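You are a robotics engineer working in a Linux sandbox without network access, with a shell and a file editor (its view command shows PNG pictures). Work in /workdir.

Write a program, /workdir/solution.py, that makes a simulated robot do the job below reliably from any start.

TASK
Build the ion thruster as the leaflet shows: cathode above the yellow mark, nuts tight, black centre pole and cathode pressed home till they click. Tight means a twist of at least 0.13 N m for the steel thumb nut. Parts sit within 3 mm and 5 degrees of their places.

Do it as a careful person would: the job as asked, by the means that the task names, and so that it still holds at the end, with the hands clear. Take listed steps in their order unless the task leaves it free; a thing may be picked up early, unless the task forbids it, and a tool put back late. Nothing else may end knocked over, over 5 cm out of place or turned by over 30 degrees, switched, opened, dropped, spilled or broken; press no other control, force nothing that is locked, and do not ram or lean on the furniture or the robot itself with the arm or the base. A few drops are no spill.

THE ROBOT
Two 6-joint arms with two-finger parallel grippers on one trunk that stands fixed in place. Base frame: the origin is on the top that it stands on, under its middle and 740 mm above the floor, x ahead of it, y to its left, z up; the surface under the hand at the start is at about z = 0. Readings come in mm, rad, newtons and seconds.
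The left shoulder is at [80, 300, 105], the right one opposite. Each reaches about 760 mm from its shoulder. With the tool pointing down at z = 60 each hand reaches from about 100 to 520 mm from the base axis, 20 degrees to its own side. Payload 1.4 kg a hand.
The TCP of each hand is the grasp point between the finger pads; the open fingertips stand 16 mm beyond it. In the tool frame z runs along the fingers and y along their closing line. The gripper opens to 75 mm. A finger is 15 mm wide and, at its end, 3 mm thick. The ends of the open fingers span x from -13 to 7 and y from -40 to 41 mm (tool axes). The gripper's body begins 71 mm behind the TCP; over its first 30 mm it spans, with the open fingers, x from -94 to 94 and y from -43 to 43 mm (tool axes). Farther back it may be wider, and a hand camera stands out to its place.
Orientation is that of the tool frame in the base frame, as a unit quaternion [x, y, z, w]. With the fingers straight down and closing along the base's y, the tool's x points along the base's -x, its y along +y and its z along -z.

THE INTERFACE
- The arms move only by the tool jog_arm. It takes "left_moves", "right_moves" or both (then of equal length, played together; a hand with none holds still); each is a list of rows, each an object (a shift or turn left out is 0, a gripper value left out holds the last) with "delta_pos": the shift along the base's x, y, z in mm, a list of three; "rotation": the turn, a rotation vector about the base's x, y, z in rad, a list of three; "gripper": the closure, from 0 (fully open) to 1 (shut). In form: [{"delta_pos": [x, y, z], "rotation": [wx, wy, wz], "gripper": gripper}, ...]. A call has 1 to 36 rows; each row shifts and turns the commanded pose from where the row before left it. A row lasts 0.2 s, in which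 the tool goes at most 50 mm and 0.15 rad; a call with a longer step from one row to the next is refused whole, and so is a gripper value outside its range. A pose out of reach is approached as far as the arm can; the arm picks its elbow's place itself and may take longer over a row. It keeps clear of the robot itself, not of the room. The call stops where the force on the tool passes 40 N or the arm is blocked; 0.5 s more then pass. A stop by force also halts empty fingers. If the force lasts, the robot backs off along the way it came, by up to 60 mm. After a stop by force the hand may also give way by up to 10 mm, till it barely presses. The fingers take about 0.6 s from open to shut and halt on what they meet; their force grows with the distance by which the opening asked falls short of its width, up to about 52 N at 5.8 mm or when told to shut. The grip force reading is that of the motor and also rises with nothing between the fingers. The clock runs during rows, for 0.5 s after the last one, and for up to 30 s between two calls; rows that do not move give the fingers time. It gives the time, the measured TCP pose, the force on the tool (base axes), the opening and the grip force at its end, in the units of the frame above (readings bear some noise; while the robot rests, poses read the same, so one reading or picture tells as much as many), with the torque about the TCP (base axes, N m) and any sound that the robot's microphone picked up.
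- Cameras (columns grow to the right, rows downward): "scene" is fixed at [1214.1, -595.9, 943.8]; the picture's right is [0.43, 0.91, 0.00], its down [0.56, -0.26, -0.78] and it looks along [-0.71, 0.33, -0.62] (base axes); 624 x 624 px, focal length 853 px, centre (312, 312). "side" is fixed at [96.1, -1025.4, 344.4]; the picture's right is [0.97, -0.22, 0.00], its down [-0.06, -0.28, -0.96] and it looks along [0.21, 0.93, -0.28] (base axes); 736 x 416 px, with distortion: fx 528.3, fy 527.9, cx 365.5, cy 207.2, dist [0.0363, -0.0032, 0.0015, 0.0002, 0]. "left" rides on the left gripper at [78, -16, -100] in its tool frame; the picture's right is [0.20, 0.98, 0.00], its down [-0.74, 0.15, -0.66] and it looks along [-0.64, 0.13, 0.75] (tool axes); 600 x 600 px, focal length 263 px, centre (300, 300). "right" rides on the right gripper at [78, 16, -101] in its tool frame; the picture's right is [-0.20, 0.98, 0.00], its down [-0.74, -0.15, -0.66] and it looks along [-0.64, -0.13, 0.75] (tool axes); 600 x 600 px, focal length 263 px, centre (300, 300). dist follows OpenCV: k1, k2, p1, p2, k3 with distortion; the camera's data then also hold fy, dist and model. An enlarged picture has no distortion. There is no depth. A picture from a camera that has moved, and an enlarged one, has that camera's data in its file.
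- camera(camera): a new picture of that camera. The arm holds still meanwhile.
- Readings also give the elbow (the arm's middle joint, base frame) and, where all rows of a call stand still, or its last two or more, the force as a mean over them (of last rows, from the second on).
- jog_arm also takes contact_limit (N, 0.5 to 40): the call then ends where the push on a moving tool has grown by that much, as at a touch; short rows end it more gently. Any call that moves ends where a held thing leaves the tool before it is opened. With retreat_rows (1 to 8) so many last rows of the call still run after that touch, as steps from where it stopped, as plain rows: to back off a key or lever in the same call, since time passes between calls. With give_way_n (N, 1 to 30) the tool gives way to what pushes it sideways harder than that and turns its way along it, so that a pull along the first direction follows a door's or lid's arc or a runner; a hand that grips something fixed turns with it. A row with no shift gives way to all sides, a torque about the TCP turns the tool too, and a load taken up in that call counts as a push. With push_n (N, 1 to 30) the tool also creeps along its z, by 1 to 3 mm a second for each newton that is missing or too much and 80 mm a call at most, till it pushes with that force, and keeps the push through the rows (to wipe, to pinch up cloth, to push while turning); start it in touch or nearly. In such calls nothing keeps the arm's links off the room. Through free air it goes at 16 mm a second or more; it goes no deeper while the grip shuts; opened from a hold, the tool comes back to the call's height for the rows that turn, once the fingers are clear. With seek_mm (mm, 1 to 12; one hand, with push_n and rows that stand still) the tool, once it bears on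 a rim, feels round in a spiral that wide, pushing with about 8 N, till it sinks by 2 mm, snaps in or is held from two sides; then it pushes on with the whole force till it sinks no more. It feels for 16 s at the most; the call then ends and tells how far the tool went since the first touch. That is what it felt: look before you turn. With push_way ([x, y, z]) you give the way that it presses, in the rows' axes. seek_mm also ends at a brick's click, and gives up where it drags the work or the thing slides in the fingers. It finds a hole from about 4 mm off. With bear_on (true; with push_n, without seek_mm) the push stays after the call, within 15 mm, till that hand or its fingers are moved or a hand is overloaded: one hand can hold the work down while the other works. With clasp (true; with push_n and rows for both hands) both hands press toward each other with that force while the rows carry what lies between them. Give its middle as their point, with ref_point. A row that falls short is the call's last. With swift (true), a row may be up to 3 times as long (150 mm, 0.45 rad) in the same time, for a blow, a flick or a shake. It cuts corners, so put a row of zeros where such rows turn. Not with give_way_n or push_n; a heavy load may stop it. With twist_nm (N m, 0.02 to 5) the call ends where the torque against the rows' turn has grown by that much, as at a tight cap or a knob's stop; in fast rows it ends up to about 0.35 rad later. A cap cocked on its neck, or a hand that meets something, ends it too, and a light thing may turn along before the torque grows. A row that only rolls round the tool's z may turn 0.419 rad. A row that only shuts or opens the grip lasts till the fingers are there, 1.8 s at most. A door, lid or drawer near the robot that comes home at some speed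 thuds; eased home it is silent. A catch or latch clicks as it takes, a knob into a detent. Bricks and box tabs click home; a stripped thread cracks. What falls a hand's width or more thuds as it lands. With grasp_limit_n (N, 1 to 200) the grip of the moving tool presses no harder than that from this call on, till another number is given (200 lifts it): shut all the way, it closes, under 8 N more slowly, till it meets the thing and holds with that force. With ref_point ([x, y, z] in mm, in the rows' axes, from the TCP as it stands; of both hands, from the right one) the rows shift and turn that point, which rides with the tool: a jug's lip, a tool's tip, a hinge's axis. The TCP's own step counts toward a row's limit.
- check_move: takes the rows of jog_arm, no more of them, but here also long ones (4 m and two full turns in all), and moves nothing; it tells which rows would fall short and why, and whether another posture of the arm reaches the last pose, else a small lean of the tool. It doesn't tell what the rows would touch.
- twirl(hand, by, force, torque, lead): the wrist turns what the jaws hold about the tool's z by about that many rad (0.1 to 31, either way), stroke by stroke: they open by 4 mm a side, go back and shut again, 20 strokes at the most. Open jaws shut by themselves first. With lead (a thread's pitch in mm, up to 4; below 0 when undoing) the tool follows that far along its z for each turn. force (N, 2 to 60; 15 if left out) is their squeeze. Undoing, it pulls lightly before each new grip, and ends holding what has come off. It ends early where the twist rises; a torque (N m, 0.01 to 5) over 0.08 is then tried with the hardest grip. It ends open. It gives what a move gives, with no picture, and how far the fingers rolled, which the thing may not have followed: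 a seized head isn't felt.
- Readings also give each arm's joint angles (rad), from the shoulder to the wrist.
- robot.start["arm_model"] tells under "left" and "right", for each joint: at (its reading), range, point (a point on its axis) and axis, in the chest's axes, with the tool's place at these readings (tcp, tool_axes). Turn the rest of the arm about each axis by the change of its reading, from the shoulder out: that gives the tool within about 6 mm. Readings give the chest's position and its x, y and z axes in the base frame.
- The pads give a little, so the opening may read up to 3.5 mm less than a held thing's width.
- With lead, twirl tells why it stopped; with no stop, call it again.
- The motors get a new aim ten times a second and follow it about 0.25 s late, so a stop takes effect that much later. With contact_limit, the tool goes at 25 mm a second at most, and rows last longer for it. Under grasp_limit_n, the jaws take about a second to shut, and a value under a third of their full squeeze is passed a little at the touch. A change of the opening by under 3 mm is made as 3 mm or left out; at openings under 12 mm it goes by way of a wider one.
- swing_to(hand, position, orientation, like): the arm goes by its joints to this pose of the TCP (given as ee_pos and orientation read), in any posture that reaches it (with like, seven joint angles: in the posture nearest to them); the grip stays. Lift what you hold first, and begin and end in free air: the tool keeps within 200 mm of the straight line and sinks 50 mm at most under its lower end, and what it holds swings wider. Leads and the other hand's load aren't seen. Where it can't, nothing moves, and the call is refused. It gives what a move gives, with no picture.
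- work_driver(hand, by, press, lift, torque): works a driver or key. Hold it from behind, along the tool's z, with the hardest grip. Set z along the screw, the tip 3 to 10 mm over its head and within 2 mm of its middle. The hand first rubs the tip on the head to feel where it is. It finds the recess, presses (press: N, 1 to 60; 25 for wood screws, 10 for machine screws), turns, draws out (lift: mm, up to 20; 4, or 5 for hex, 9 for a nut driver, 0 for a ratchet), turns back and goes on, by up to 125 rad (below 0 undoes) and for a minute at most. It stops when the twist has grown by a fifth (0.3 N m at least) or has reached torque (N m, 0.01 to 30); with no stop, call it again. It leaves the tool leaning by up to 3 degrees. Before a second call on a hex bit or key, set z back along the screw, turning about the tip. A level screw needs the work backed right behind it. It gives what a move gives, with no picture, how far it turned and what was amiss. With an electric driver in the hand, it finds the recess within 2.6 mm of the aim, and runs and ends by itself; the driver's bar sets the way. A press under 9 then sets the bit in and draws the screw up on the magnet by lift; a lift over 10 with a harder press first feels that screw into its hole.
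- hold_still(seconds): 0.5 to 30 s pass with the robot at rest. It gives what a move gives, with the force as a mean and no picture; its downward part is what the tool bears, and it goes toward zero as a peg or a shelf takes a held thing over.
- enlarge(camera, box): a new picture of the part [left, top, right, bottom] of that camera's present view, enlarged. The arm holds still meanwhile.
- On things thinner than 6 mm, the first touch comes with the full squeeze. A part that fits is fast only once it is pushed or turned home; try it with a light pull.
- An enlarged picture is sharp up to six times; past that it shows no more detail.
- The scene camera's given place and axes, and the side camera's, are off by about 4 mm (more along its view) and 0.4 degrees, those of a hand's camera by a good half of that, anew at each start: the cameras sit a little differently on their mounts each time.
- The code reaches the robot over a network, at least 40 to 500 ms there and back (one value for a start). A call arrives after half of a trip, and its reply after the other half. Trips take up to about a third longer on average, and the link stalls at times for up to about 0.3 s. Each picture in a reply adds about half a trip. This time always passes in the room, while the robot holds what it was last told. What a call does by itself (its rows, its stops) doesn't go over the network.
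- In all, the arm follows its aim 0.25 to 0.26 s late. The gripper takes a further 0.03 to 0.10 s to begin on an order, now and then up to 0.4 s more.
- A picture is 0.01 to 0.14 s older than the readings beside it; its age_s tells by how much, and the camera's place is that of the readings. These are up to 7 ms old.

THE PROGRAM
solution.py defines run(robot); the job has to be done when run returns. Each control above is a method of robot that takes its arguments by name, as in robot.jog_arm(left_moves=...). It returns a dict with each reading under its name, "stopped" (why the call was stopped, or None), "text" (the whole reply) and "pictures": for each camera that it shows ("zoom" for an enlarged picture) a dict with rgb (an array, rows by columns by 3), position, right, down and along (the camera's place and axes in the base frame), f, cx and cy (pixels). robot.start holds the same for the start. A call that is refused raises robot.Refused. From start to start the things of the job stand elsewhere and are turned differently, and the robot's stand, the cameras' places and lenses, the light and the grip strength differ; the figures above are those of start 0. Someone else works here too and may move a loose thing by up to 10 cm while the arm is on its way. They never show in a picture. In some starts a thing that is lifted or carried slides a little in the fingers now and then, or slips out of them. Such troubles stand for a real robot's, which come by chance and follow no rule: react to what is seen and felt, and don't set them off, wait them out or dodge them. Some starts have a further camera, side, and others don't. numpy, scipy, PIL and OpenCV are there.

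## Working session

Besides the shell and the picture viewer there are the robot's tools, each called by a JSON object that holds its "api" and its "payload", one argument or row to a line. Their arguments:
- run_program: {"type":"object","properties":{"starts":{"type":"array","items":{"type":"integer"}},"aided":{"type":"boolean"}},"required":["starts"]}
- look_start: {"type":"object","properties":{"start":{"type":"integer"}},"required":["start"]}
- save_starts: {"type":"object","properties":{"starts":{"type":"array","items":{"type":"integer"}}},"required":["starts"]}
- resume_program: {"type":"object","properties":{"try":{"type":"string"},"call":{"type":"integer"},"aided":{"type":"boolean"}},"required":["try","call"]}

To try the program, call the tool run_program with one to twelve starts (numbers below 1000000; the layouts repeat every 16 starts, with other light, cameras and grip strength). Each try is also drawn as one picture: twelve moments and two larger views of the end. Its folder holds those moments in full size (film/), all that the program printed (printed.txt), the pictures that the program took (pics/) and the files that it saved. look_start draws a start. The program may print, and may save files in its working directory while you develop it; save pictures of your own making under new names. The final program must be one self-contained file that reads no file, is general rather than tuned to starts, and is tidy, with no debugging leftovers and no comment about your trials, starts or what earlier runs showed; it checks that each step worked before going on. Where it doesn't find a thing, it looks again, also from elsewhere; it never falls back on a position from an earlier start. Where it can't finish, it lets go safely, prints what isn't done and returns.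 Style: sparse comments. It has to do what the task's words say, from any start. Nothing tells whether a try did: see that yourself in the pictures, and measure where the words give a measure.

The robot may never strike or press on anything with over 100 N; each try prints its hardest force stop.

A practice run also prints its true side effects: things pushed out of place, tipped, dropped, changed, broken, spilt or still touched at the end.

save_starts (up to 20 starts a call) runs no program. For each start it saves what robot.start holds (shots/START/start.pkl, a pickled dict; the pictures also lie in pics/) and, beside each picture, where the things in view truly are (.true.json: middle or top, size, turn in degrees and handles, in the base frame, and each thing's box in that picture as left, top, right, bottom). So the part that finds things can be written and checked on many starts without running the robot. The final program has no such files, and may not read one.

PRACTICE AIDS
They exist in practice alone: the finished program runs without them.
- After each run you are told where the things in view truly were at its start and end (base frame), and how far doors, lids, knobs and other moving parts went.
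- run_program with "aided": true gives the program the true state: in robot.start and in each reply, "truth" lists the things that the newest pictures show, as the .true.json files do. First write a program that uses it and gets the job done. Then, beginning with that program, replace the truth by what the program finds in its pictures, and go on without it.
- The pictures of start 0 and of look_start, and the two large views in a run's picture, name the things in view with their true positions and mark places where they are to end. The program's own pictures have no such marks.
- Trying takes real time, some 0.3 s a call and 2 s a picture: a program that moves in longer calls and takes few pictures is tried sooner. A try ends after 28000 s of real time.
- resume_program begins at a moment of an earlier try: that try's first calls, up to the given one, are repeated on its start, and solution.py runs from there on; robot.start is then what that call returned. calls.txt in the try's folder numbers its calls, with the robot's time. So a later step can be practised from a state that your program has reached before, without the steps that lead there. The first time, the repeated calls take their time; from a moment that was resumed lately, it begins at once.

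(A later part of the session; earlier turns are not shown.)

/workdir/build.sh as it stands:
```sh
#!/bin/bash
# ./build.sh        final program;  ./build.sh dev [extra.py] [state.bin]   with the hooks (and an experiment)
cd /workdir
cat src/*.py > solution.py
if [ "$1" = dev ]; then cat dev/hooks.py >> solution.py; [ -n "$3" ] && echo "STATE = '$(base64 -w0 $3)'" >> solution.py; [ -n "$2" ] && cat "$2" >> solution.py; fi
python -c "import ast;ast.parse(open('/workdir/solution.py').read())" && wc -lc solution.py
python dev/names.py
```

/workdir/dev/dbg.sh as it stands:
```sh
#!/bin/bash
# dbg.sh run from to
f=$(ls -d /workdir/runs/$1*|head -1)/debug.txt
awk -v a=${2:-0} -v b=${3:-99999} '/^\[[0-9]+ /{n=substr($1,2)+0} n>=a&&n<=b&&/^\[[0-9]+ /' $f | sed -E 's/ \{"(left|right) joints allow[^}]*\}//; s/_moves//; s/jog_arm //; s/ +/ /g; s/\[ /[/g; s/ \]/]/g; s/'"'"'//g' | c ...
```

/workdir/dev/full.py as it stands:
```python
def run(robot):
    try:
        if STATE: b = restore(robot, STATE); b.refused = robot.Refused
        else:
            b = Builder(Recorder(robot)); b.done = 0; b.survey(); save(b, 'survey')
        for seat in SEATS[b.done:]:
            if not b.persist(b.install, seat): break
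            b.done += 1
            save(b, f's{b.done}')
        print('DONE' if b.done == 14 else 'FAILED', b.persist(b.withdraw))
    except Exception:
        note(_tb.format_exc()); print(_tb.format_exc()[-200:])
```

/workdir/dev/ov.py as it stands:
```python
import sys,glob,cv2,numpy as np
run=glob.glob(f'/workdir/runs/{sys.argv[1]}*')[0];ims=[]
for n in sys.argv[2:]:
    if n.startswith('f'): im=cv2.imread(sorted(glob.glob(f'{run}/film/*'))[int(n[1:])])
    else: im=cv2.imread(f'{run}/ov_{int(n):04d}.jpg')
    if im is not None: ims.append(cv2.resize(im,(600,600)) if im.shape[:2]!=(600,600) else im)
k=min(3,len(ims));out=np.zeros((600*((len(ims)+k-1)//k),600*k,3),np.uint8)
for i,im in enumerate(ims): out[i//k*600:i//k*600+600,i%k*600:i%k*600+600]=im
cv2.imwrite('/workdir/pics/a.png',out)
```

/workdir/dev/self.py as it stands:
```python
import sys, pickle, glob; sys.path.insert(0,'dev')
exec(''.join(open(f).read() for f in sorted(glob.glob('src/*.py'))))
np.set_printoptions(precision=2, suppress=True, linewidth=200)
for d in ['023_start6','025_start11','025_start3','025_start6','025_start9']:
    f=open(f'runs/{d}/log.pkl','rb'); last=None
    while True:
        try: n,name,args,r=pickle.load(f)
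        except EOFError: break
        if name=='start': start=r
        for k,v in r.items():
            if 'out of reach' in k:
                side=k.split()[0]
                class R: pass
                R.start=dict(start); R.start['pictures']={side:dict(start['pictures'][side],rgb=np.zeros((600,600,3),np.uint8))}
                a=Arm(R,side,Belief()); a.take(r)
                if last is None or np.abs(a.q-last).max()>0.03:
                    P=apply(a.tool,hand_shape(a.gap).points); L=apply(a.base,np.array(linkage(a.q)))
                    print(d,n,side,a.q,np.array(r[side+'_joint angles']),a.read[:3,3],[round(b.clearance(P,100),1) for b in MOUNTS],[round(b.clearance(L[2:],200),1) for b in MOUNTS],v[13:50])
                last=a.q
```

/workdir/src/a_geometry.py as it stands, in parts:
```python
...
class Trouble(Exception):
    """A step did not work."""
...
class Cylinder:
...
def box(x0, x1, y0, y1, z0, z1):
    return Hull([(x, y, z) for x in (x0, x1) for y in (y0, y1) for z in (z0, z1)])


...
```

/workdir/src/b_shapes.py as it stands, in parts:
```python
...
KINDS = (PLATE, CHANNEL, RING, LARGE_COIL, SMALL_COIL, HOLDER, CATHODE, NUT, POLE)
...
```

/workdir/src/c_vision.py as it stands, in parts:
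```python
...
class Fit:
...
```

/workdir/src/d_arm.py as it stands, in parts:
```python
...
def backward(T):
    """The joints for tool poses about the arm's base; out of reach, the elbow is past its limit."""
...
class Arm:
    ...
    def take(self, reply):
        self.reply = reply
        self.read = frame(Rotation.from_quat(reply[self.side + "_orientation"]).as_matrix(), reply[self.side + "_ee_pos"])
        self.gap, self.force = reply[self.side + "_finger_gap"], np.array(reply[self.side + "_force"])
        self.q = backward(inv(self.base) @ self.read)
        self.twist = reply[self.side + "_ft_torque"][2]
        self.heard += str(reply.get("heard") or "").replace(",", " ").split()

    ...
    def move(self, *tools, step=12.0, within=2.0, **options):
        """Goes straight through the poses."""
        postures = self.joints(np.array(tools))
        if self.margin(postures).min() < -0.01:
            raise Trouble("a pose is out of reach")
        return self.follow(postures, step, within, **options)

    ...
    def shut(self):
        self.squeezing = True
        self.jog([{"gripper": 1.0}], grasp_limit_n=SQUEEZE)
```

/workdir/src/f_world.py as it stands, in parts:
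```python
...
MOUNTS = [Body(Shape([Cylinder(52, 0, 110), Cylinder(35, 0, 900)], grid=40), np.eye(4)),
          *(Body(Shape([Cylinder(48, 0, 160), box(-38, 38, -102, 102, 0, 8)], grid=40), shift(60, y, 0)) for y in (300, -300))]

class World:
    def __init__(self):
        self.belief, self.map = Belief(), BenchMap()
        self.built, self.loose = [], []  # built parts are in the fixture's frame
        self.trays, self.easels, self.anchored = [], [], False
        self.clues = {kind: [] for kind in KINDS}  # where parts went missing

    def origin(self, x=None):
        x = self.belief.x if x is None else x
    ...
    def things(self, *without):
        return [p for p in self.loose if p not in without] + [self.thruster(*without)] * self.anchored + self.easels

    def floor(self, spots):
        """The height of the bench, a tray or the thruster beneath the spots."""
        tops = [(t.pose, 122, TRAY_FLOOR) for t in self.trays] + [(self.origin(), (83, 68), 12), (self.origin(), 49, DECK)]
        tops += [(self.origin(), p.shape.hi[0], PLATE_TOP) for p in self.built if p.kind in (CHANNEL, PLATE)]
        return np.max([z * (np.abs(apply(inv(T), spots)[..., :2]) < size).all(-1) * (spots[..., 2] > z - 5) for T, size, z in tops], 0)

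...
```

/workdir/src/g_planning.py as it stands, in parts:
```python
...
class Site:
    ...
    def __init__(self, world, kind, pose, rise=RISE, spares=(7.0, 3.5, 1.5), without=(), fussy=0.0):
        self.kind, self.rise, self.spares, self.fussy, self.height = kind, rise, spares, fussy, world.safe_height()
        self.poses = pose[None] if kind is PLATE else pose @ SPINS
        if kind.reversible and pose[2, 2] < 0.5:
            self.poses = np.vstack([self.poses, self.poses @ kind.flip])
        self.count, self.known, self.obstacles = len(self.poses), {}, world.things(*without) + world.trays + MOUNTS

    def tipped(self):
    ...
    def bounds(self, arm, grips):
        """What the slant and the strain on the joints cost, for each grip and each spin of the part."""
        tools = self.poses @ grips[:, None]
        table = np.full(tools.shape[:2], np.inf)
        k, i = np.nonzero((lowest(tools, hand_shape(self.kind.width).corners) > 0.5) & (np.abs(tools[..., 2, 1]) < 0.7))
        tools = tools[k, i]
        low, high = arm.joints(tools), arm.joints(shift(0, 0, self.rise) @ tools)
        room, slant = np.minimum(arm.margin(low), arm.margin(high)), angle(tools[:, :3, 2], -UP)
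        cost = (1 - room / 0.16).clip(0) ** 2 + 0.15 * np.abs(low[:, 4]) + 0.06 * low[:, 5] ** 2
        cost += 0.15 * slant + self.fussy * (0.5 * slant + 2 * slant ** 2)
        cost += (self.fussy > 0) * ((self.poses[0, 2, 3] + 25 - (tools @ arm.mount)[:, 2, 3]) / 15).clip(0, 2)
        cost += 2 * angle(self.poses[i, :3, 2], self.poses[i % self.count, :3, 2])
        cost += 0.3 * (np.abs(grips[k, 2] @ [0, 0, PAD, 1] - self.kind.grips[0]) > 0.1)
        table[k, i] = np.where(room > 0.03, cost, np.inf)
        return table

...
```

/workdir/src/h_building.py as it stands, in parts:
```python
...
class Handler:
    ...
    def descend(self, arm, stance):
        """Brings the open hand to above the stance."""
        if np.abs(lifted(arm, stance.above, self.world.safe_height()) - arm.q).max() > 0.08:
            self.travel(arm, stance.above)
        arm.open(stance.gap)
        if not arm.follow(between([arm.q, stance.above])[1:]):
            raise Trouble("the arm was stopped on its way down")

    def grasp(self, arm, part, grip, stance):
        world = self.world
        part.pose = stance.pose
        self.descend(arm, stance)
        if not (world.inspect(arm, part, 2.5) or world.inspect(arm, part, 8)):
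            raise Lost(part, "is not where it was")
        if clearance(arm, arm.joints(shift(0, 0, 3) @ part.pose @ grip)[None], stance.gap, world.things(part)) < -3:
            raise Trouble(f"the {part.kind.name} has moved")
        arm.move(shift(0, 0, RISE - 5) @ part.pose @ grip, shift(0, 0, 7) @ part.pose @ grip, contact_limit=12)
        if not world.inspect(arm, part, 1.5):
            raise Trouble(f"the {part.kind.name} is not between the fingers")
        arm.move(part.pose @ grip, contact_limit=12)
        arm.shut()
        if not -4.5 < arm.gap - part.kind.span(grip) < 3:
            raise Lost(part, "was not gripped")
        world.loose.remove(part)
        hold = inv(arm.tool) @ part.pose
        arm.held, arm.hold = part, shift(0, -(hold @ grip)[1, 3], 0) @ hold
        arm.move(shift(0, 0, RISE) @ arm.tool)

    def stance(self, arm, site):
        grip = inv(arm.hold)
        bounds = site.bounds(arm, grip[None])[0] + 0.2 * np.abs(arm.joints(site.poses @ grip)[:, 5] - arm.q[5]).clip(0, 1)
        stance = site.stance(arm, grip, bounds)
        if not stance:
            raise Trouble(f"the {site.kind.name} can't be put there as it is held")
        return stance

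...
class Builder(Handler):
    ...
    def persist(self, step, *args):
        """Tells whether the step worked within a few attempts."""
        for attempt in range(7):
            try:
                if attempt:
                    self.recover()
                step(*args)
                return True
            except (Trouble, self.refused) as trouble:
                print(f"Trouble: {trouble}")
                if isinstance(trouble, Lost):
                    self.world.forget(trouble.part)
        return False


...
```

```bash
cd /workdir && dev/dbg.sh 025_start3 278 314 200 | grep -vE "\] (mount|fetch|install|recover|search|relays|locate [a-z])" | cut -c1-165 | head -60; dev/dbg.sh 025_start3 330 340 200 | grep -vE "\] (mount|fetch|install|recover|search|relays|locate [a-z])" | cut -c1-165 | head -12;  python dev/ov.py 025_start3 285 293 311 313 336 338
```

```text
[278 675s] fit inspect match ceramic channel 0.57/171 [0.7 11.69 0.04 -0.46 0.03 0.] at [522.9 236.7 9.8] f=1579
[278 676s] fit inspect match ceramic channel 0.63/59 [3.37 4.82 -3.32 2.36 -7.89 -0.01] at [519. 243.8 8.9] f=1579
[278 676s] fit inspect match ceramic channel 0.79/100 [-0.68 4.08 -0.3 0.96 -1.03 -0.] at [549.6 245.7 46.5] f=1579
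[278 676s] tile 276 ceramic channel [ceramic channel@[535. 246. 28.] 0.79 tilt 143]
[278 676s] locate -> [ceramic channel@[535. 246. 28.]]
[278 676s] plan ceramic channel@[535. 246. 28.] site[356. -48. 38.]
[278 686s] plan -> opt(cost=2.81 arm=left above=[-0.09 0.45 1.56 0.61 0.07 0.04] part=ceramic channel@[535. 246. 28.] goal=site[187. -5. 30.])
[279 700s] {left: 12} [520.9 248.7 141.5] F [-2.2 -0.3 -0.9] M [0.02 0.05 -0.01] gap 75.1 0.1 
[280 701s] fit recheck match ceramic channel 0.66/189 [-10.07 -2.92 -9.48 -0.74 11.09 0.01] at [563.3 242.9 47.8] f=263
[281 702s] fit inspect match ceramic channel 0.54/156 [-9.02 -2.75 -3.25 -1.01 12.88 -0.01] at [558.7 243.2 43.5] f=907
[281 702s] fit inspect match ceramic channel 0.53/156 [-8.78 -2.84 -3.29 -1.05 12.87 -0.02] at [558.6 243.1 43.7] f=907
[281 703s] scan 2.1s + [] - []
[281 703s] grasp left ceramic channel@[541. 244. 28.] [11.9 0. 38.7 0. -84. 0.] opt(cost=0.16 above=[-0.16 0.39 1.65 0.49 -0.14 -0.07] gap=70.00)
[282 706s] {left: 4} [523.9 243.2 141.1] F [1.8 -0.8 0.3] M [0. 0.05 -0.03] gap 75.1 0.0 
[283 707s] {left: 1} [523.5 243.1 140.8] F [-1. 1.2 0.2] M [-0.01 0. -0.01] gap 69.9 0.0 
[284 710s] {left: 4} [524.2 242.5 72.] F [-1.7 0.6 0.] M [0.02 0. -0.03] gap 69.9 0.0 
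[285 711s] fit inspect match ceramic channel 0.52/124 [16.67 3.64 4.57 1.12 -14.51 -0.01] at [544.6 246.3 61.6] f=974
[285 711s] fit inspect match ceramic channel 0.53/127 [16.42 6.54 4.56 1.1 -14.51 0.03] at [544.7 249.2 61.6] f=974
[285 711s] grasp TROUBLE the ceramic channel has moved
[286 715s] {left: 12} [524.8 241.8 128.5] F [-0.2 0.8 -0.6] M [-0.05 -0.04 -0.04] gap 69.9 0.0 
[286 715s] locate -> [ceramic channel@[531. 250. 42.]]
[286 715s] plan ceramic channel@[531. 250. 42.] site[356. -48. 38.]
[286 728s] plan -> opt(cost=2.89 arm=left above=[-0.3 0.36 1.77 0.37 -0.56 -0.27] part=ceramic channel@[531. 250. 42.] goal=site[187. -5. 30.])
[287 738s] {left: 7} [510.4 245.5 167.2] F [0.4 0.1 -0.1] M [0.01 0.01 -0.04] gap 69.9 0.0 
[288 741s] scan 1.0s + [] - []
[288 741s] grasp left ceramic channel@[531. 250. 42.] [11.7 0. 37.5 0. -78. 0.] opt(cost=0.21 above=[-0.3 0.36 1.77 0.37 -0.56 -0.27] gap=70.00)
[289 743s] {left: 1} [510.4 245.4 167.2] F [1. -0.6 0.] M [-0.04 -0.02 -0.03] gap 69.9 0.2 
[290 744s] {left: 3} [514.9 246.5 75.4] F [-0.5 -0.6 1.] M [0.03 0. -0.02] gap 69.9 0.1 
[291 745s] {left: 1} [514.3 243.9 70.] F [-0.5 -0.1 0.] M [-0.03 0.02 -0.03] gap 69.9 0.1 
[292 746s] fit inspect match ceramic channel 0.19/104 [-7.31 0.33 6.17 4.45 1.75 -0.] at [546.6 252.4 52.7] f=951
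[292 746s] fit inspect match ceramic channel 0.26/90 [8.62 3.76 6.05 8.18 -12.12 0.01] at [533.6 249.7 62.1] f=951
[293 748s] fit inspect match ceramic channel 0.44/84 [14.12 4.3 19.74 12.13 -19.04 -0.04] at [521.3 248.5 54.1] f=680
[293 749s] fit inspect match ceramic channel 0.53/83 [11.17 3.51 13.59 10.56 -24.23 -0.05] at [527.3 248.7 57.3] f=680
[293 749s] grasp TROUBLE the ceramic channel has moved
[294 754s] {left: 12} [515.2 241.9 128.2] F [-0.2 -0.2 -1.4] M [-0.06 0. -0.04] gap 69.9 0.1 
[294 754s] locate -> [ceramic channel@[524. 249. 34.]]
[294 754s] plan ceramic channel@[524. 249. 34.] site[356. -48. 38.]
[294 780s] plan -> opt(cost=3.55 arm=left above=[-0.26 0.57 1.4 0.85 -0.57 -0.81] part=ceramic channel@[524. 249. 34.] goal=site[187. -5. 30.])
[295 798s] {left: 8} [517.9 242.1 141.9] F [-1.7 0.5 -0.6] M [0. -0.05 -0.03] gap 69.9 0.1 
[296 799s] fit recheck match ceramic channel 0.05/197 [0.31 1.28 0.93 7.68 -3.44 0.04] at [526.4 249.8 56.5] f=263
[297 800s] fit inspect match ceramic channel 0.08/201 [1.04 -8.03 2.5 -9.43 -2.81 -0.04] at [528.8 240.9 54.5] f=766
[297 800s] fit inspect match ceramic channel 0.12/202 [0.85 -9.16 5.07 -22.75 -0.73 0.49] at [529. 239.9 51.8] f=766
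[297 801s] scan 2.0s + [] - [ceramic channel@[524. 249. 34.]]
[298 805s] {left: 12} [453. 300.5 163.2] F [2.9 -0.6 1.9] M [0. 0. 0.02] gap 69.9 0.1 
[299 807s] {left: 1} [452.4 301.2 163.1] F [-1.1 -1.3 0.] M [-0.01 0.02 0.03] gap 75.1 0.0 
[300 808s] scan 0.7s + [] - []
[302 812s] fit inspect match ceramic channel 0.49/114 [-1.86 0.38 -0.04 -0.11 -0.03 -0.] at [525.8 158.3 14.4] f=1548
[302 812s] fit inspect match ceramic channel 0.51/114 [-1.99 0.43 -0.04 -0.11 -0.04 0.] at [525.8 158.2 14.3] f=1548
[302 813s] fit inspect match ceramic channel 0.68/192 [-0.52 -1.19 0.31 -0.01 0.02 -0.] at [563.4 155.4 43.5] f=1548
[302 813s] fit inspect match ceramic channel 0.67/192 [-0.35 -0.98 0.31 -0.01 0.02 -0.] at [563.4 155.6 43.6] f=1548
[303 816s] fit inspect match ceramic channel 0.26/231 [3.03 2.09 -0.97 -1.49 -1.14 -0.] at [564. 110.7 41.] f=1410
[303 816s] fit inspect match ceramic channel 0.25/230 [2.5 2.19 -0.79 -1.51 -0.84 0.01] at [564.3 110.5 40.6] f=1410
[303 816s] fit inspect match ceramic channel 0.25/200 [-3.32 -0.47 -1.31 0.71 0.89 0.] at [540.3 112. -2.3] f=1410
[303 817s] fit inspect match ceramic channel 0.29/200 [-6.06 -0.47 -1.82 0.19 1.45 0.] at [541.9 110.6 -4.] f=1410
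[303 817s] tile 301 ceramic channel []
[305 820s] fit inspect match ceramic channel 0.56/101 [8.72 -10. -0.07 -0.08 -0.02 -0.] at [530.8 204.2 10.4] f=1579
[305 820s] fit inspect match ceramic channel 0.56/100 [8.75 -9.98 -0.06 -0.09 -0. -0.03] at [530.8 204.2 10.4] f=1579
[305 820s] fit inspect match ceramic channel 0.74/175 [0.76 0.71 0.29 -0. -0.04 0.] at [568.2 203.6 40.] f=1579
[305 820s] fit inspect match ceramic channel 0.72/177 [-0.24 -0.46 0.29 -0.02 -0.04 -0.] at [568.5 202.1 39.6] f=1579
[305 820s] tile 304 ceramic channel [ceramic channel@[550. 204. 26.] 0.74 tilt 128]
[330 909s] fit inspect match ceramic channel 0.73/179 [2.66 -1.15 -0.89 -0.2 -2.51 -0.] at [567.6 195.1 40.5] f=1579
[330 909s] fit inspect match ceramic channel 0.71/182 [1.54 -3.56 -0.94 -0.2 -2.51 -0.01] at [568.3 192.7 39.6] f=1579
[330 910s] fit inspect match ceramic channel 0.57/103 [-0.32 0.45 0.32 -0.01 0.03 0.] at [531.7 196.3 9.2] f=1579
[330 910s] fit inspect match ceramic channel 0.55/102 [0.16 -0.18 0.28 0.02 -0.06 -0.] at [531.4 196.9 9.5] f=1579
[330 910s] tile 329 ceramic channel [ceramic channel@[550. 196. 25.] 0.73 tilt 131]
[330 910s] locate -> [ceramic channel@[550. 196. 25.]]
[330 910s] plan ceramic channel@[550. 196. 25.] site[356. -48. 38.]
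[330 916s] plan -> opt(cost=2.70 arm=left above=[-0.26 0.45 1.58 0.5 -0.16 -0.15] part=ceramic channel@[550. 196. 25.] goal=site[156. -27. 30.])
[331 925s] {left: 12} [531.7 192.7 138.7] F [0.9 -0.2 0.4] M [-0.03 0.06 -0.04] gap 75.1 0.1 
[332 926s] fit recheck match ceramic channel 0.71/191 [-4.54 0.41 -1.44 0.26 -0.92 0.] at [571.7 195.5 38.] f=263
[333 927s] fit inspect match ceramic channel 0.67/191 [-5.58 0.78 -1.23 0.21 -0.77 0.] at [572.2 195.9 37.1] f=858
[333 927s] fit inspect match ceramic channel 0.67/191 [-5.46 1.16 -1.22 0.21 -0.77 0.] at [572.1 196.2 37.2] f=858
```

View /workdir/pics/a.png

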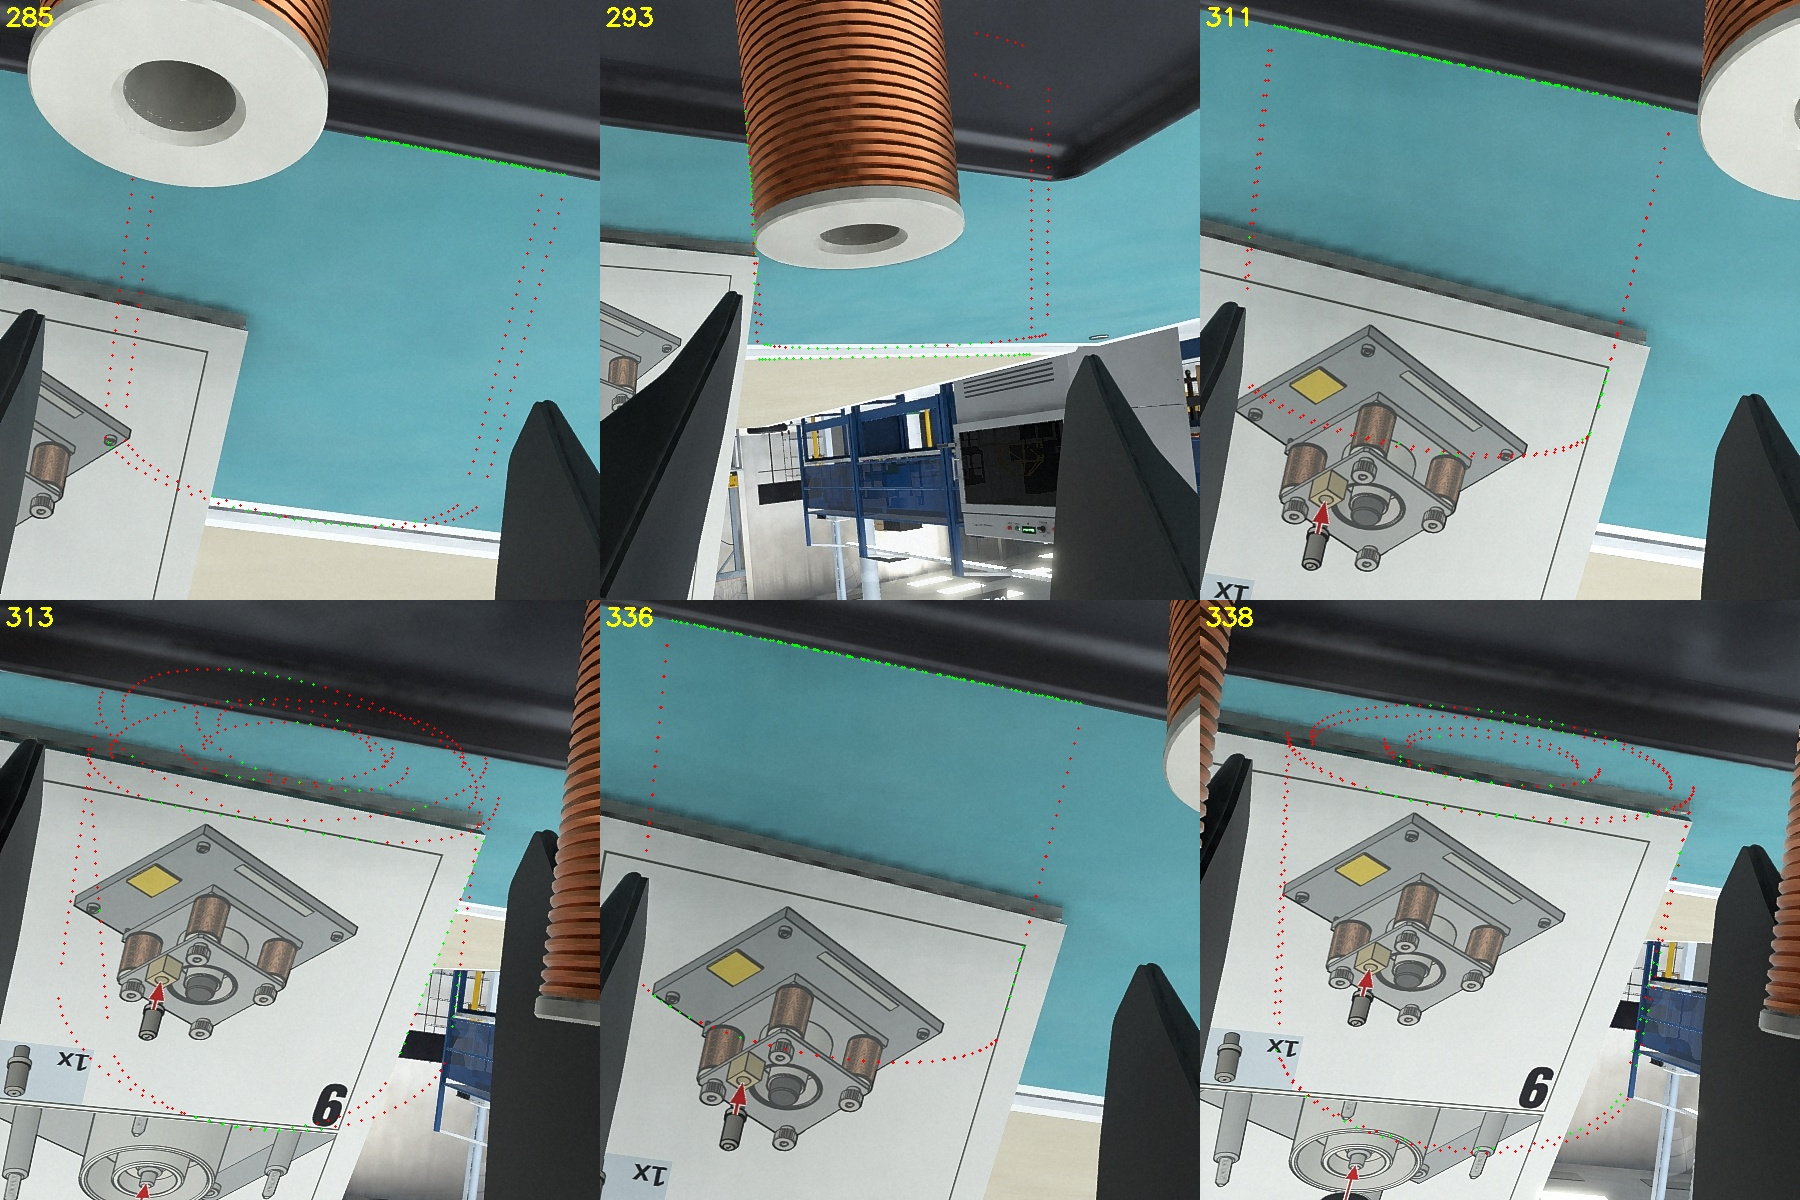

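```bash
cd /workdir && sed -n '/^def visible_edges/,$p' src/c_vision.py; grep -n "votes" src/*.py; grep -n "def __init__.*limit\|def exact(i, limit)" src/*.py
```

```text
def visible_edges(pic, body, blockers, framed=True):
    P, D = body.shape.outline(apply(inv(body.pose), pic.eye))
    W = apply(body.pose, P)
    seen = (pic.sees(W, blockers) if framed else True) & ~body.hides(W, pic.eye, -0.15)
    return P[seen], D[seen]


def image_rates(pic, pose, P, n):
    """Pixels along n that the body's points P move per mm and rad of the body, in its own axes."""
    M = inv(pic.pose) @ pose
    Q = apply(M, P)
    g = (np.c_[n, -(n * Q[:, :2]).sum(1) / Q[:, 2]] * pic.f / Q[:, 2:]) @ M[:3, :3]
    return np.c_[g, np.cross(P, g)]


class Fit:
    def __init__(self, pose, info=None, score=0.0, count=0):
        self.pose, self.info, self.score, self.count = pose, info, score, count

    @property
    def evidence(self):
        return self.count * max(0.0, self.score - 0.58)


def settle(pic, body, start, cov, blockers, width):
    """Slides the body's edges onto the picture's, from the pose start, with the body's pose as the prior."""
    if width > 4:
        start, width = settle(pic.half(), body, start, cov, blockers, width / 2).pose, 2.5
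    pose, prior = start, inv(cov)
    for wide, narrow in ((width, width / 2), (width / 2, 1.0), (1.2, 0.6)):
        P, D = visible_edges(pic, Body(body.shape, pose), blockers)
        if len(P) < 12:
            return Fit(body.pose)
        uv, t = pic.tangents(apply(pose, P), D @ pose[:3, :3].T)
        at, strength = edges_across(pic, uv, t, np.ceil(2.5 * wide))
        J = image_rates(pic, pose, P, np.c_[t[:, 1], -t[:, 0]])
        away, e = offset(inv(body.pose) @ pose), np.zeros(6)
        trust = np.sqrt(strength / (strength.max(1, keepdims=True) + 3 * pic.grain))
        for sigma in np.geomspace(wide, narrow, 8):
            r = at - (J @ e)[:, None]
            w = trust * np.exp(-0.5 * (r / sigma) ** 2)
            w *= min(1.0, 60 / len(P)) / (w.sum(1, keepdims=True) + 0.1) / (0.8 * sigma) ** 2
            info = J.T @ (J * w.sum(1, keepdims=True))
            e += np.linalg.solve(info + prior, J.T @ (w * r).sum(1) - prior @ (away + e))
        pose = pose @ nudge(e)
    hits = np.abs(at - (J @ e)[:, None]).min(1) < max(1.1, 0.17 * pic.f / (inv(pic.pose) @ pose)[2, 3])
    return Fit(pose, info, hits.mean(), len(P))


def fit(pic, body, cov, blockers=(), tries=3):
    """The pose near the body's, within cov, at which its edges best match the picture."""
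    P, D = visible_edges(pic, body, blockers)
    if len(P) < 12:
        return Fit(body.pose)
    uv, t = pic.tangents(apply(body.pose, P), D @ body.pose[:3, :3].T)
    J = np.array([image_rates(pic, body.pose, P, np.tile(n, (len(P), 1))) for n in np.eye(2)])
    mean = J.mean(1)
    sway = mean @ cov @ mean.T
    reach = min(90.0, 3 * np.sqrt(np.linalg.eigvalsh(sway)[1]) + 2)
    gain = cov @ mean.T @ inv(sway + 0.1 * np.eye(2))
    rest = J - mean[:, None]
    width = np.clip(np.sqrt(np.einsum("kni,ij,knj->", rest, cov - gain @ mean @ cov, rest) / len(P)), 2.0, 16.0)
    blur = 2 if max(width, reach / 12) < 3 else 4 if width < 7 else 8
    steps = np.arange(-reach, reach + 1, blur / 2)
    grid = np.stack(np.meshgrid(steps, steps), -1)
    few = slice(None, None, 1 + len(P) // 150)
    score = support(pic, uv[few] + grid[..., None, :], t[few], blur).mean(-1)
    score *= np.exp(-0.02 * ((grid @ inv(sway + 4 * np.eye(2))) * grid).sum(-1))
    starts = [grid[r, c] for r, c in zip(*peaks(score.astype(np.float32), 5, 0.6 * score.max(), tries))]
    fits = [settle(pic, body, body.pose @ nudge(gain @ s), cov, blockers, width) for s in starts]
    best = max(fits, key=lambda f: f.score, default=Fit(body.pose))
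    for jolt in JOLTS[:6 * (tries - 1)]:  # edges that lie close together mislead
        if 0.3 < best.score < 0.85:
            start = best.pose @ nudge((np.eye(6) - 0.75 * gain @ mean) @ np.linalg.cholesky(cov) @ jolt)
            best = max(best, settle(pic, body, start, cov, blockers, min(width, 4.0)), key=lambda f: f.score)
    return best


src/e_finding.py:183:        self.votes = {name: np.zeros(self.CELLS) for name in ("green", "blue", "black", "white")}
src/e_finding.py:193:            for votes, mask in zip(self.votes.values(), masks):
src/e_finding.py:194:                votes += mask * weight
src/e_finding.py:198:        green = self.votes["green"] > 0.5 * sum(self.votes.values()) + 0.02
src/e_finding.py:204:        total = sum(self.votes.values()) + 0.05
src/e_finding.py:205:        mine, green = self.votes[colour] / total, self.votes["green"] / total
src/g_planning.py:124:        def exact(i, limit):
src/g_planning.py:158:    def exact(i, limit):
src/h_building.py:344:        def exact(i, limit):
```

```bash
cd /workdir && sed -n '/^class Cylinder/,/^class Shape/p' src/a_geometry.py | head -70; sed -n '/^class Kind/,$p' src/b_shapes.py | head -90
```

```text
class Cylinder:
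    def __init__(self, r, z0, z1, x=0.0, y=0.0):
        self.r, self.z0, self.z1, self.xy = r, z0, z1, np.array([x, y])

    def distance(self, P):
        out = norm(P[:, :2] - self.xy, axis=1) - self.r
        off = np.maximum(self.z0 - P[:, 2], P[:, 2] - self.z1)
        return np.where((out > 0) & (off > 0), np.hypot(out, off), np.maximum(out, off))

    def crosses(self, P, D, grow):
        o = P[:, :2] - self.xy
        a, b = (D[:, :2] ** 2).sum(1) + 1e-9, (o * D[:, :2]).sum(1)
        w = np.sqrt(np.maximum(b * b - a * ((o * o).sum(1) - (self.r + grow) ** 2), 0))
        t = (np.array([[self.z0 - grow], [self.z1 + grow]]) - P[:, 2]) / (D[:, 2] + 1e-9)
        return np.maximum((-b - w) / a, t.min(0)).clip(0) < np.minimum((w - b) / a, t.max(0)).clip(None, 1)

    def points(self, step):
        rings = np.linspace(self.z0, self.z1, 2 + int((self.z1 - self.z0) / step))
        return np.vstack([circle(self.r, z, *self.xy, step=step)[0] for z in rings])


class Tube(Cylinder):
    """One sees into it from its ends."""

    def __init__(self, r, bore, z0, z1):
        super().__init__(r, z0, z1)
        self.bore = bore

    def crosses(self, P, D, grow):
        mouth = P + D * (np.where(D[:, 2:] > 0, self.z1, self.z0) - P[:, 2:]) / (D[:, 2:] + 1e-9)
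        within = (norm(P[:, :2], axis=1) < self.bore) & (P[:, 2] > self.z0) & (P[:, 2] < self.z1)
        return super().crosses(P, D, grow) & ~(within & (norm(mouth[:, :2], axis=1) < self.bore - grow))


class Hull:
    def __init__(self, corners):
        self.corners = np.array(corners, float)
        self.hull = ConvexHull(self.corners)
        planes = np.unique(self.hull.equations.round(6), axis=0)
        self.n, self.d = planes[:, :3], planes[:, 3]

    def distance(self, P):
        return (P @ self.n.T + self.d).max(1)

    def crosses(self, P, D, grow):
        rate = D @ self.n.T + 1e-9
        t = (grow - P @ self.n.T - self.d) / rate
        return np.where(rate < 0, t, 0).max(1).clip(0) < np.where(rate > 0, t, 1).min(1).clip(None, 1)

    def points(self, step):
        found = [self.corners]
        for a, b, c in self.corners[self.hull.simplices]:
            n = 1 + int(1.5 * max(norm(b - a), norm(c - a), norm(c - b)) / step)
            u, v = np.nonzero(np.add.outer(np.arange(n + 1), np.arange(n + 1)) <= n)
            found.append(a + np.outer(u / n, b - a) + np.outer(v / n, c - a))
        P = np.vstack(found)
        return P[np.unique(np.floor(P / step), axis=0, return_index=True)[1]]


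def box(x0, x1, y0, y1, z0, z1):
    return Hull([(x, y, z) for x in (x0, x1) for y in (y0, y1) for z in (z0, z1)])


def circle(r, z, x=0.0, y=0.0, step=2.0):
    n = max(10, int(2 * np.pi * r / step))
    a = (np.arange(n) + 0.5) * 2 * np.pi / n
    c, s = np.cos(a), np.sin(a)
    return np.c_[x + r * c, y + r * s, z + 0 * a], np.c_[-s, c, 0 * a]


class Kind:
    """circles are the radii that show on its top; it is gripped across width, at one of the heights in grips."""

    def __init__(self, name, count, shape, height, circles, width, grips, reversible=False):
        self.name, self.count, self.shape, self.height = name, count, shape, height
        self.circles, self.width, self.grips, self.reversible = circles, width, grips, reversible
        self.flip = shift(0, 0, height) @ roll(np.pi)

    def span(self, grip):
        return self.height if abs(grip[2, 1]) > 0.7 else self.width


FIXTURE, TRAY = fixture_shape(), tray_shape()
KNURL = [line(p, p + 8 * UP, 2.0) for p in circle(8.9, 7, step=2.5)[0]]
SMALL_COIL = Kind("small coil", 1, coil_shape(11.5, 38), 38, (11.5, 5.5), 23, (27, 34), reversible=True)
LARGE_COIL = Kind("large coil", 4, coil_shape(14, 44), 44, (14, 5.5), 28, (31, 39), reversible=True)
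CHANNEL = Kind("ceramic channel", 1, channel_shape(), 48, (28, 25, 15, 12), 56, (40, 26, 10))
RING = Kind("anode ring", 1, ring_shape(), 18, (24, 16), 49, (13, 15), reversible=True)
POLE = Kind("centre pole", 1, pole_shape(), 16, (11,), 23, (11.5, 13.5, 4))
PLATE = Kind("pole plate", 1, plate_shape(), 4, (28.5,), 17, (12, 18))
NUT = Kind("thumb nut", 4, nut_shape(), 16, (8.2, 3), 18, (11, 13, 8))
CATHODE = Kind("cathode", 1, cathode_shape(), 52, (), 14, (39, 45, 31))
HOLDER = Kind("cathode holder", 1, holder_shape(), 23, (10, 5.5), 20, ())
KINDS = (PLATE, CHANNEL, RING, LARGE_COIL, SMALL_COIL, HOLDER, CATHODE, NUT, POLE)

OPENING, TIP, PAD = 75.1, 16.0, 12.0
FINGER_PROFILE = ((TIP, -5, 3), (-11, -30, 7.5), (-36, -66, 18.5), (-56, -96, 36))  # z, back x, thickness


def finger_shape(side):
    corners = [[(x, side * y, z) for x in (6.3, back) for y in (0, thick)] for z, back, thick in FINGER_PROFILE]
    return Shape([Hull(a + b) for a, b in zip(corners, corners[1:])] + [box(-92, 7, 0, side * 38, -72, -56)])


FINGERS = {side: finger_shape(side) for side in (1, -1)}
PALM = Shape([box(-94, 7, -50, 50, -84, -60), box(-76, -12, -32, 32, -200, -80)], grid=7)
CAMERA = Shape([box(-12, 70, -12, 12, -112, -88), box(62, 104, -36, 36, -122, -80)], grid=7)


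def gripper(tool, gap):
    return [Body(FINGERS[s], tool @ shift(0, s * gap / 2, 0)) for s in (1, -1)] + [Body(PALM, tool)]


def finger_outline(gap, eye):
    """The sharp edges of the fingers that a hand camera at eye has against the background."""
    edges = []
    for s in (1, -1):
        ends = [((5.59, 3.18, 14), (5.77, 6.11, -3)), ((6.13, 8.77, -15), (6.25, 17.06, -35)), ((5.5, 0.5, TIP), (5.5, 2.5, TIP))]
        if s * eye[1] < gap / 2 - 3:
            ends += [((-8.99, -0.11, 12), (-29.5, 0.71, -11)), ((3.5, 0.1, TIP), (-3.5, 0.1, TIP))]
        edges += [line(*((x, s * (gap / 2 + w), z) for x, w, z in pair), 0.7) for pair in ends]
    return Shape([Cylinder(1, -90, -89)], edges)
```

```bash
cd /workdir && dev/e <<'EOF'
sub('c_vision','''    hits = np.abs(at - (J @ e)[:, None]).min(1) < max(1.1, 0.17 * pic.f / (inv(pic.pose) @ pose)[2, 3])
    return Fit(pose, info, hits.mean(), len(P))''','''    scale = pic.f / (inv(pic.pose) @ pose)[2, 3]
    hits = np.abs(at - (J @ e)[:, None]).min(1) < max(1.1, 0.17 * scale)
    _, cell, crowd = np.unique(np.floor(uv / scale) @ [1, 1j], return_inverse=True, return_counts=True)
    return Fit(pose, info, np.average(hits, weights=1 / crowd[cell]), len(P))  # edges that coincide count once''')
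sub('d_arm','''        self.gap, self.force = reply[self.side + "_finger_gap"], np.array(reply[self.side + "_force"])
        self.q = backward(inv(self.base) @ self.read)
        self.twist = reply[self.side + "_ft_torque"][2]
''','''        self.gap, self.twist = reply[self.side + "_finger_gap"], reply[self.side + "_ft_torque"][2]
        self.q = backward(inv(self.base) @ self.read)
''')
sub('f_world','''        self.clues = {kind: [] for kind in KINDS}  # where parts went missing
''','''        self.clues = {kind: [] for kind in KINDS}  # where parts went missing
        self.fumbles = []  # poses of the tool at which a grip failed
''')
sub('f_world','''[Cylinder(48, 0, 160), box(-38, 38, -102, 102, 0, 8)]''','''[Cylinder(48, 0, 160), Cylinder(72, 0, 110), box(-65, 65, -120, 120, 0, 45)]''')
sub('g_planning','''        self.count, self.known, self.obstacles = len(self.poses), {}, world.things(*without) + world.trays + MOUNTS
''','''        self.count, self.known, self.fumbles = len(self.poses), {}, world.fumbles
        self.obstacles = world.things(*without) + world.trays + MOUNTS
''')
sub('g_planning','''        table[k, i] = np.where''','''        cost += 0.7 * sum(norm((tools - T)[:, :3] / [0.6, 0.6, 0.6, 30], axis=(1, 2)) < 1 for T in self.fumbles)
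        table[k, i] = np.where''')
sub('h_building','''        part.pose = stance.pose
        self.descend(arm, stance)
        if not (world''','''        part.pose = stance.pose
        world.fumbles.append(stance.tool)
        self.descend(arm, stance)
        if not (world''')
sub('h_building','''        arm.move(part.pose @ grip, contact_limit=12)
        arm.shut()
''','''        arm.move(part.pose @ grip, contact_limit=12)
        if norm((arm.tool - part.pose @ grip)[:3, 3]) > 6:
            raise Trouble(f"the hand does not get to the {part.kind.name}")
        arm.shut()
''')
sub('h_building','''        world.loose.remove(part)
        hold =''','''        world.loose.remove(part)
        world.fumbles.pop()
        hold =''')
sub('h_building','for attempt in range(7):','for attempt in range(12):')
EOF
cat >> dev/self.py <<'EOF'
EOF
python dev/self.py | cut -c1-20,85-170; ./build.sh dev dev/full.py; cp -r src bak/src_026
```

```text
023_start6 722 right 1.3   1.59  0.92] [ 157.6 -354.2  142.7] [100, 100, np.float64(-12.1)] [200, 200, np.
023_start6 742 right 1.29  1.56  0.89] [ 157.1 -355.3  142.4] [100, 100, np.float64(-12.4)] [200, 200, np.
023_start6 780 right 1.29  1.52  0.87] [ 158.5 -354.9  143.2] [100, 100, np.float64(-13.0)] [200, 200, np.
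023_start6 799 right 1.29  1.62  0.99] [ 158.7 -354.2  144.1] [100, 100, np.float64(-12.5)] [200, 200, np.
023_start6 818 right 1.3   1.6   0.94] [ 156.8 -354.5  142.3] [100, 100, np.float64(-12.4)] [200, 200, np.
023_start6 825 right 1.3   1.57  0.91] [ 155.7 -354.3  144.5] [100, 100, np.float64(-12.6)] [200, 200, np.
025_start11 156 righ  0.4   1.65  0.1 ] [ 187.4 -112.9   48.6] [100, 100, np.float64(-5.9)] [np.float64(18
025_start11 231 righ  0.83  2.11  0.23] [ 217.4 -401.6  166.8] [100, 100, np.float64(-13.3)] [200, 200, np
025_start11 371 righ  0.72  1.43 -0.09] [ 224.9 -419.6  158. ] [100, 100, np.float64(-1.6)] [200, 200, np.
025_start3 209 right 0.57  0.59 -0.43] [ 229.3 -222.7  201.3] [100, 100, np.float64(-5.0)] [200, 200, np.f
025_start6 365 right 1.45  1.43  0.16] [ 123.9 -396.1   65.5] [100, 100, np.float64(5.3)] [200, 200, np.fl
025_start6 387 right 1.39  1.41  0.14] [ 124.1 -395.8   50.1] [100, 100, np.float64(-10.4)] [200, 200, np.
025_start9 284 right 0.57  2.08  0.44] [ 194.5 -140.9   46.8] [100, 100, np.float64(-18.9)] [np.float64(16
  2111 101199 solution.py
unused local add {'votes'}
unused local __init__ {'limit'}
```

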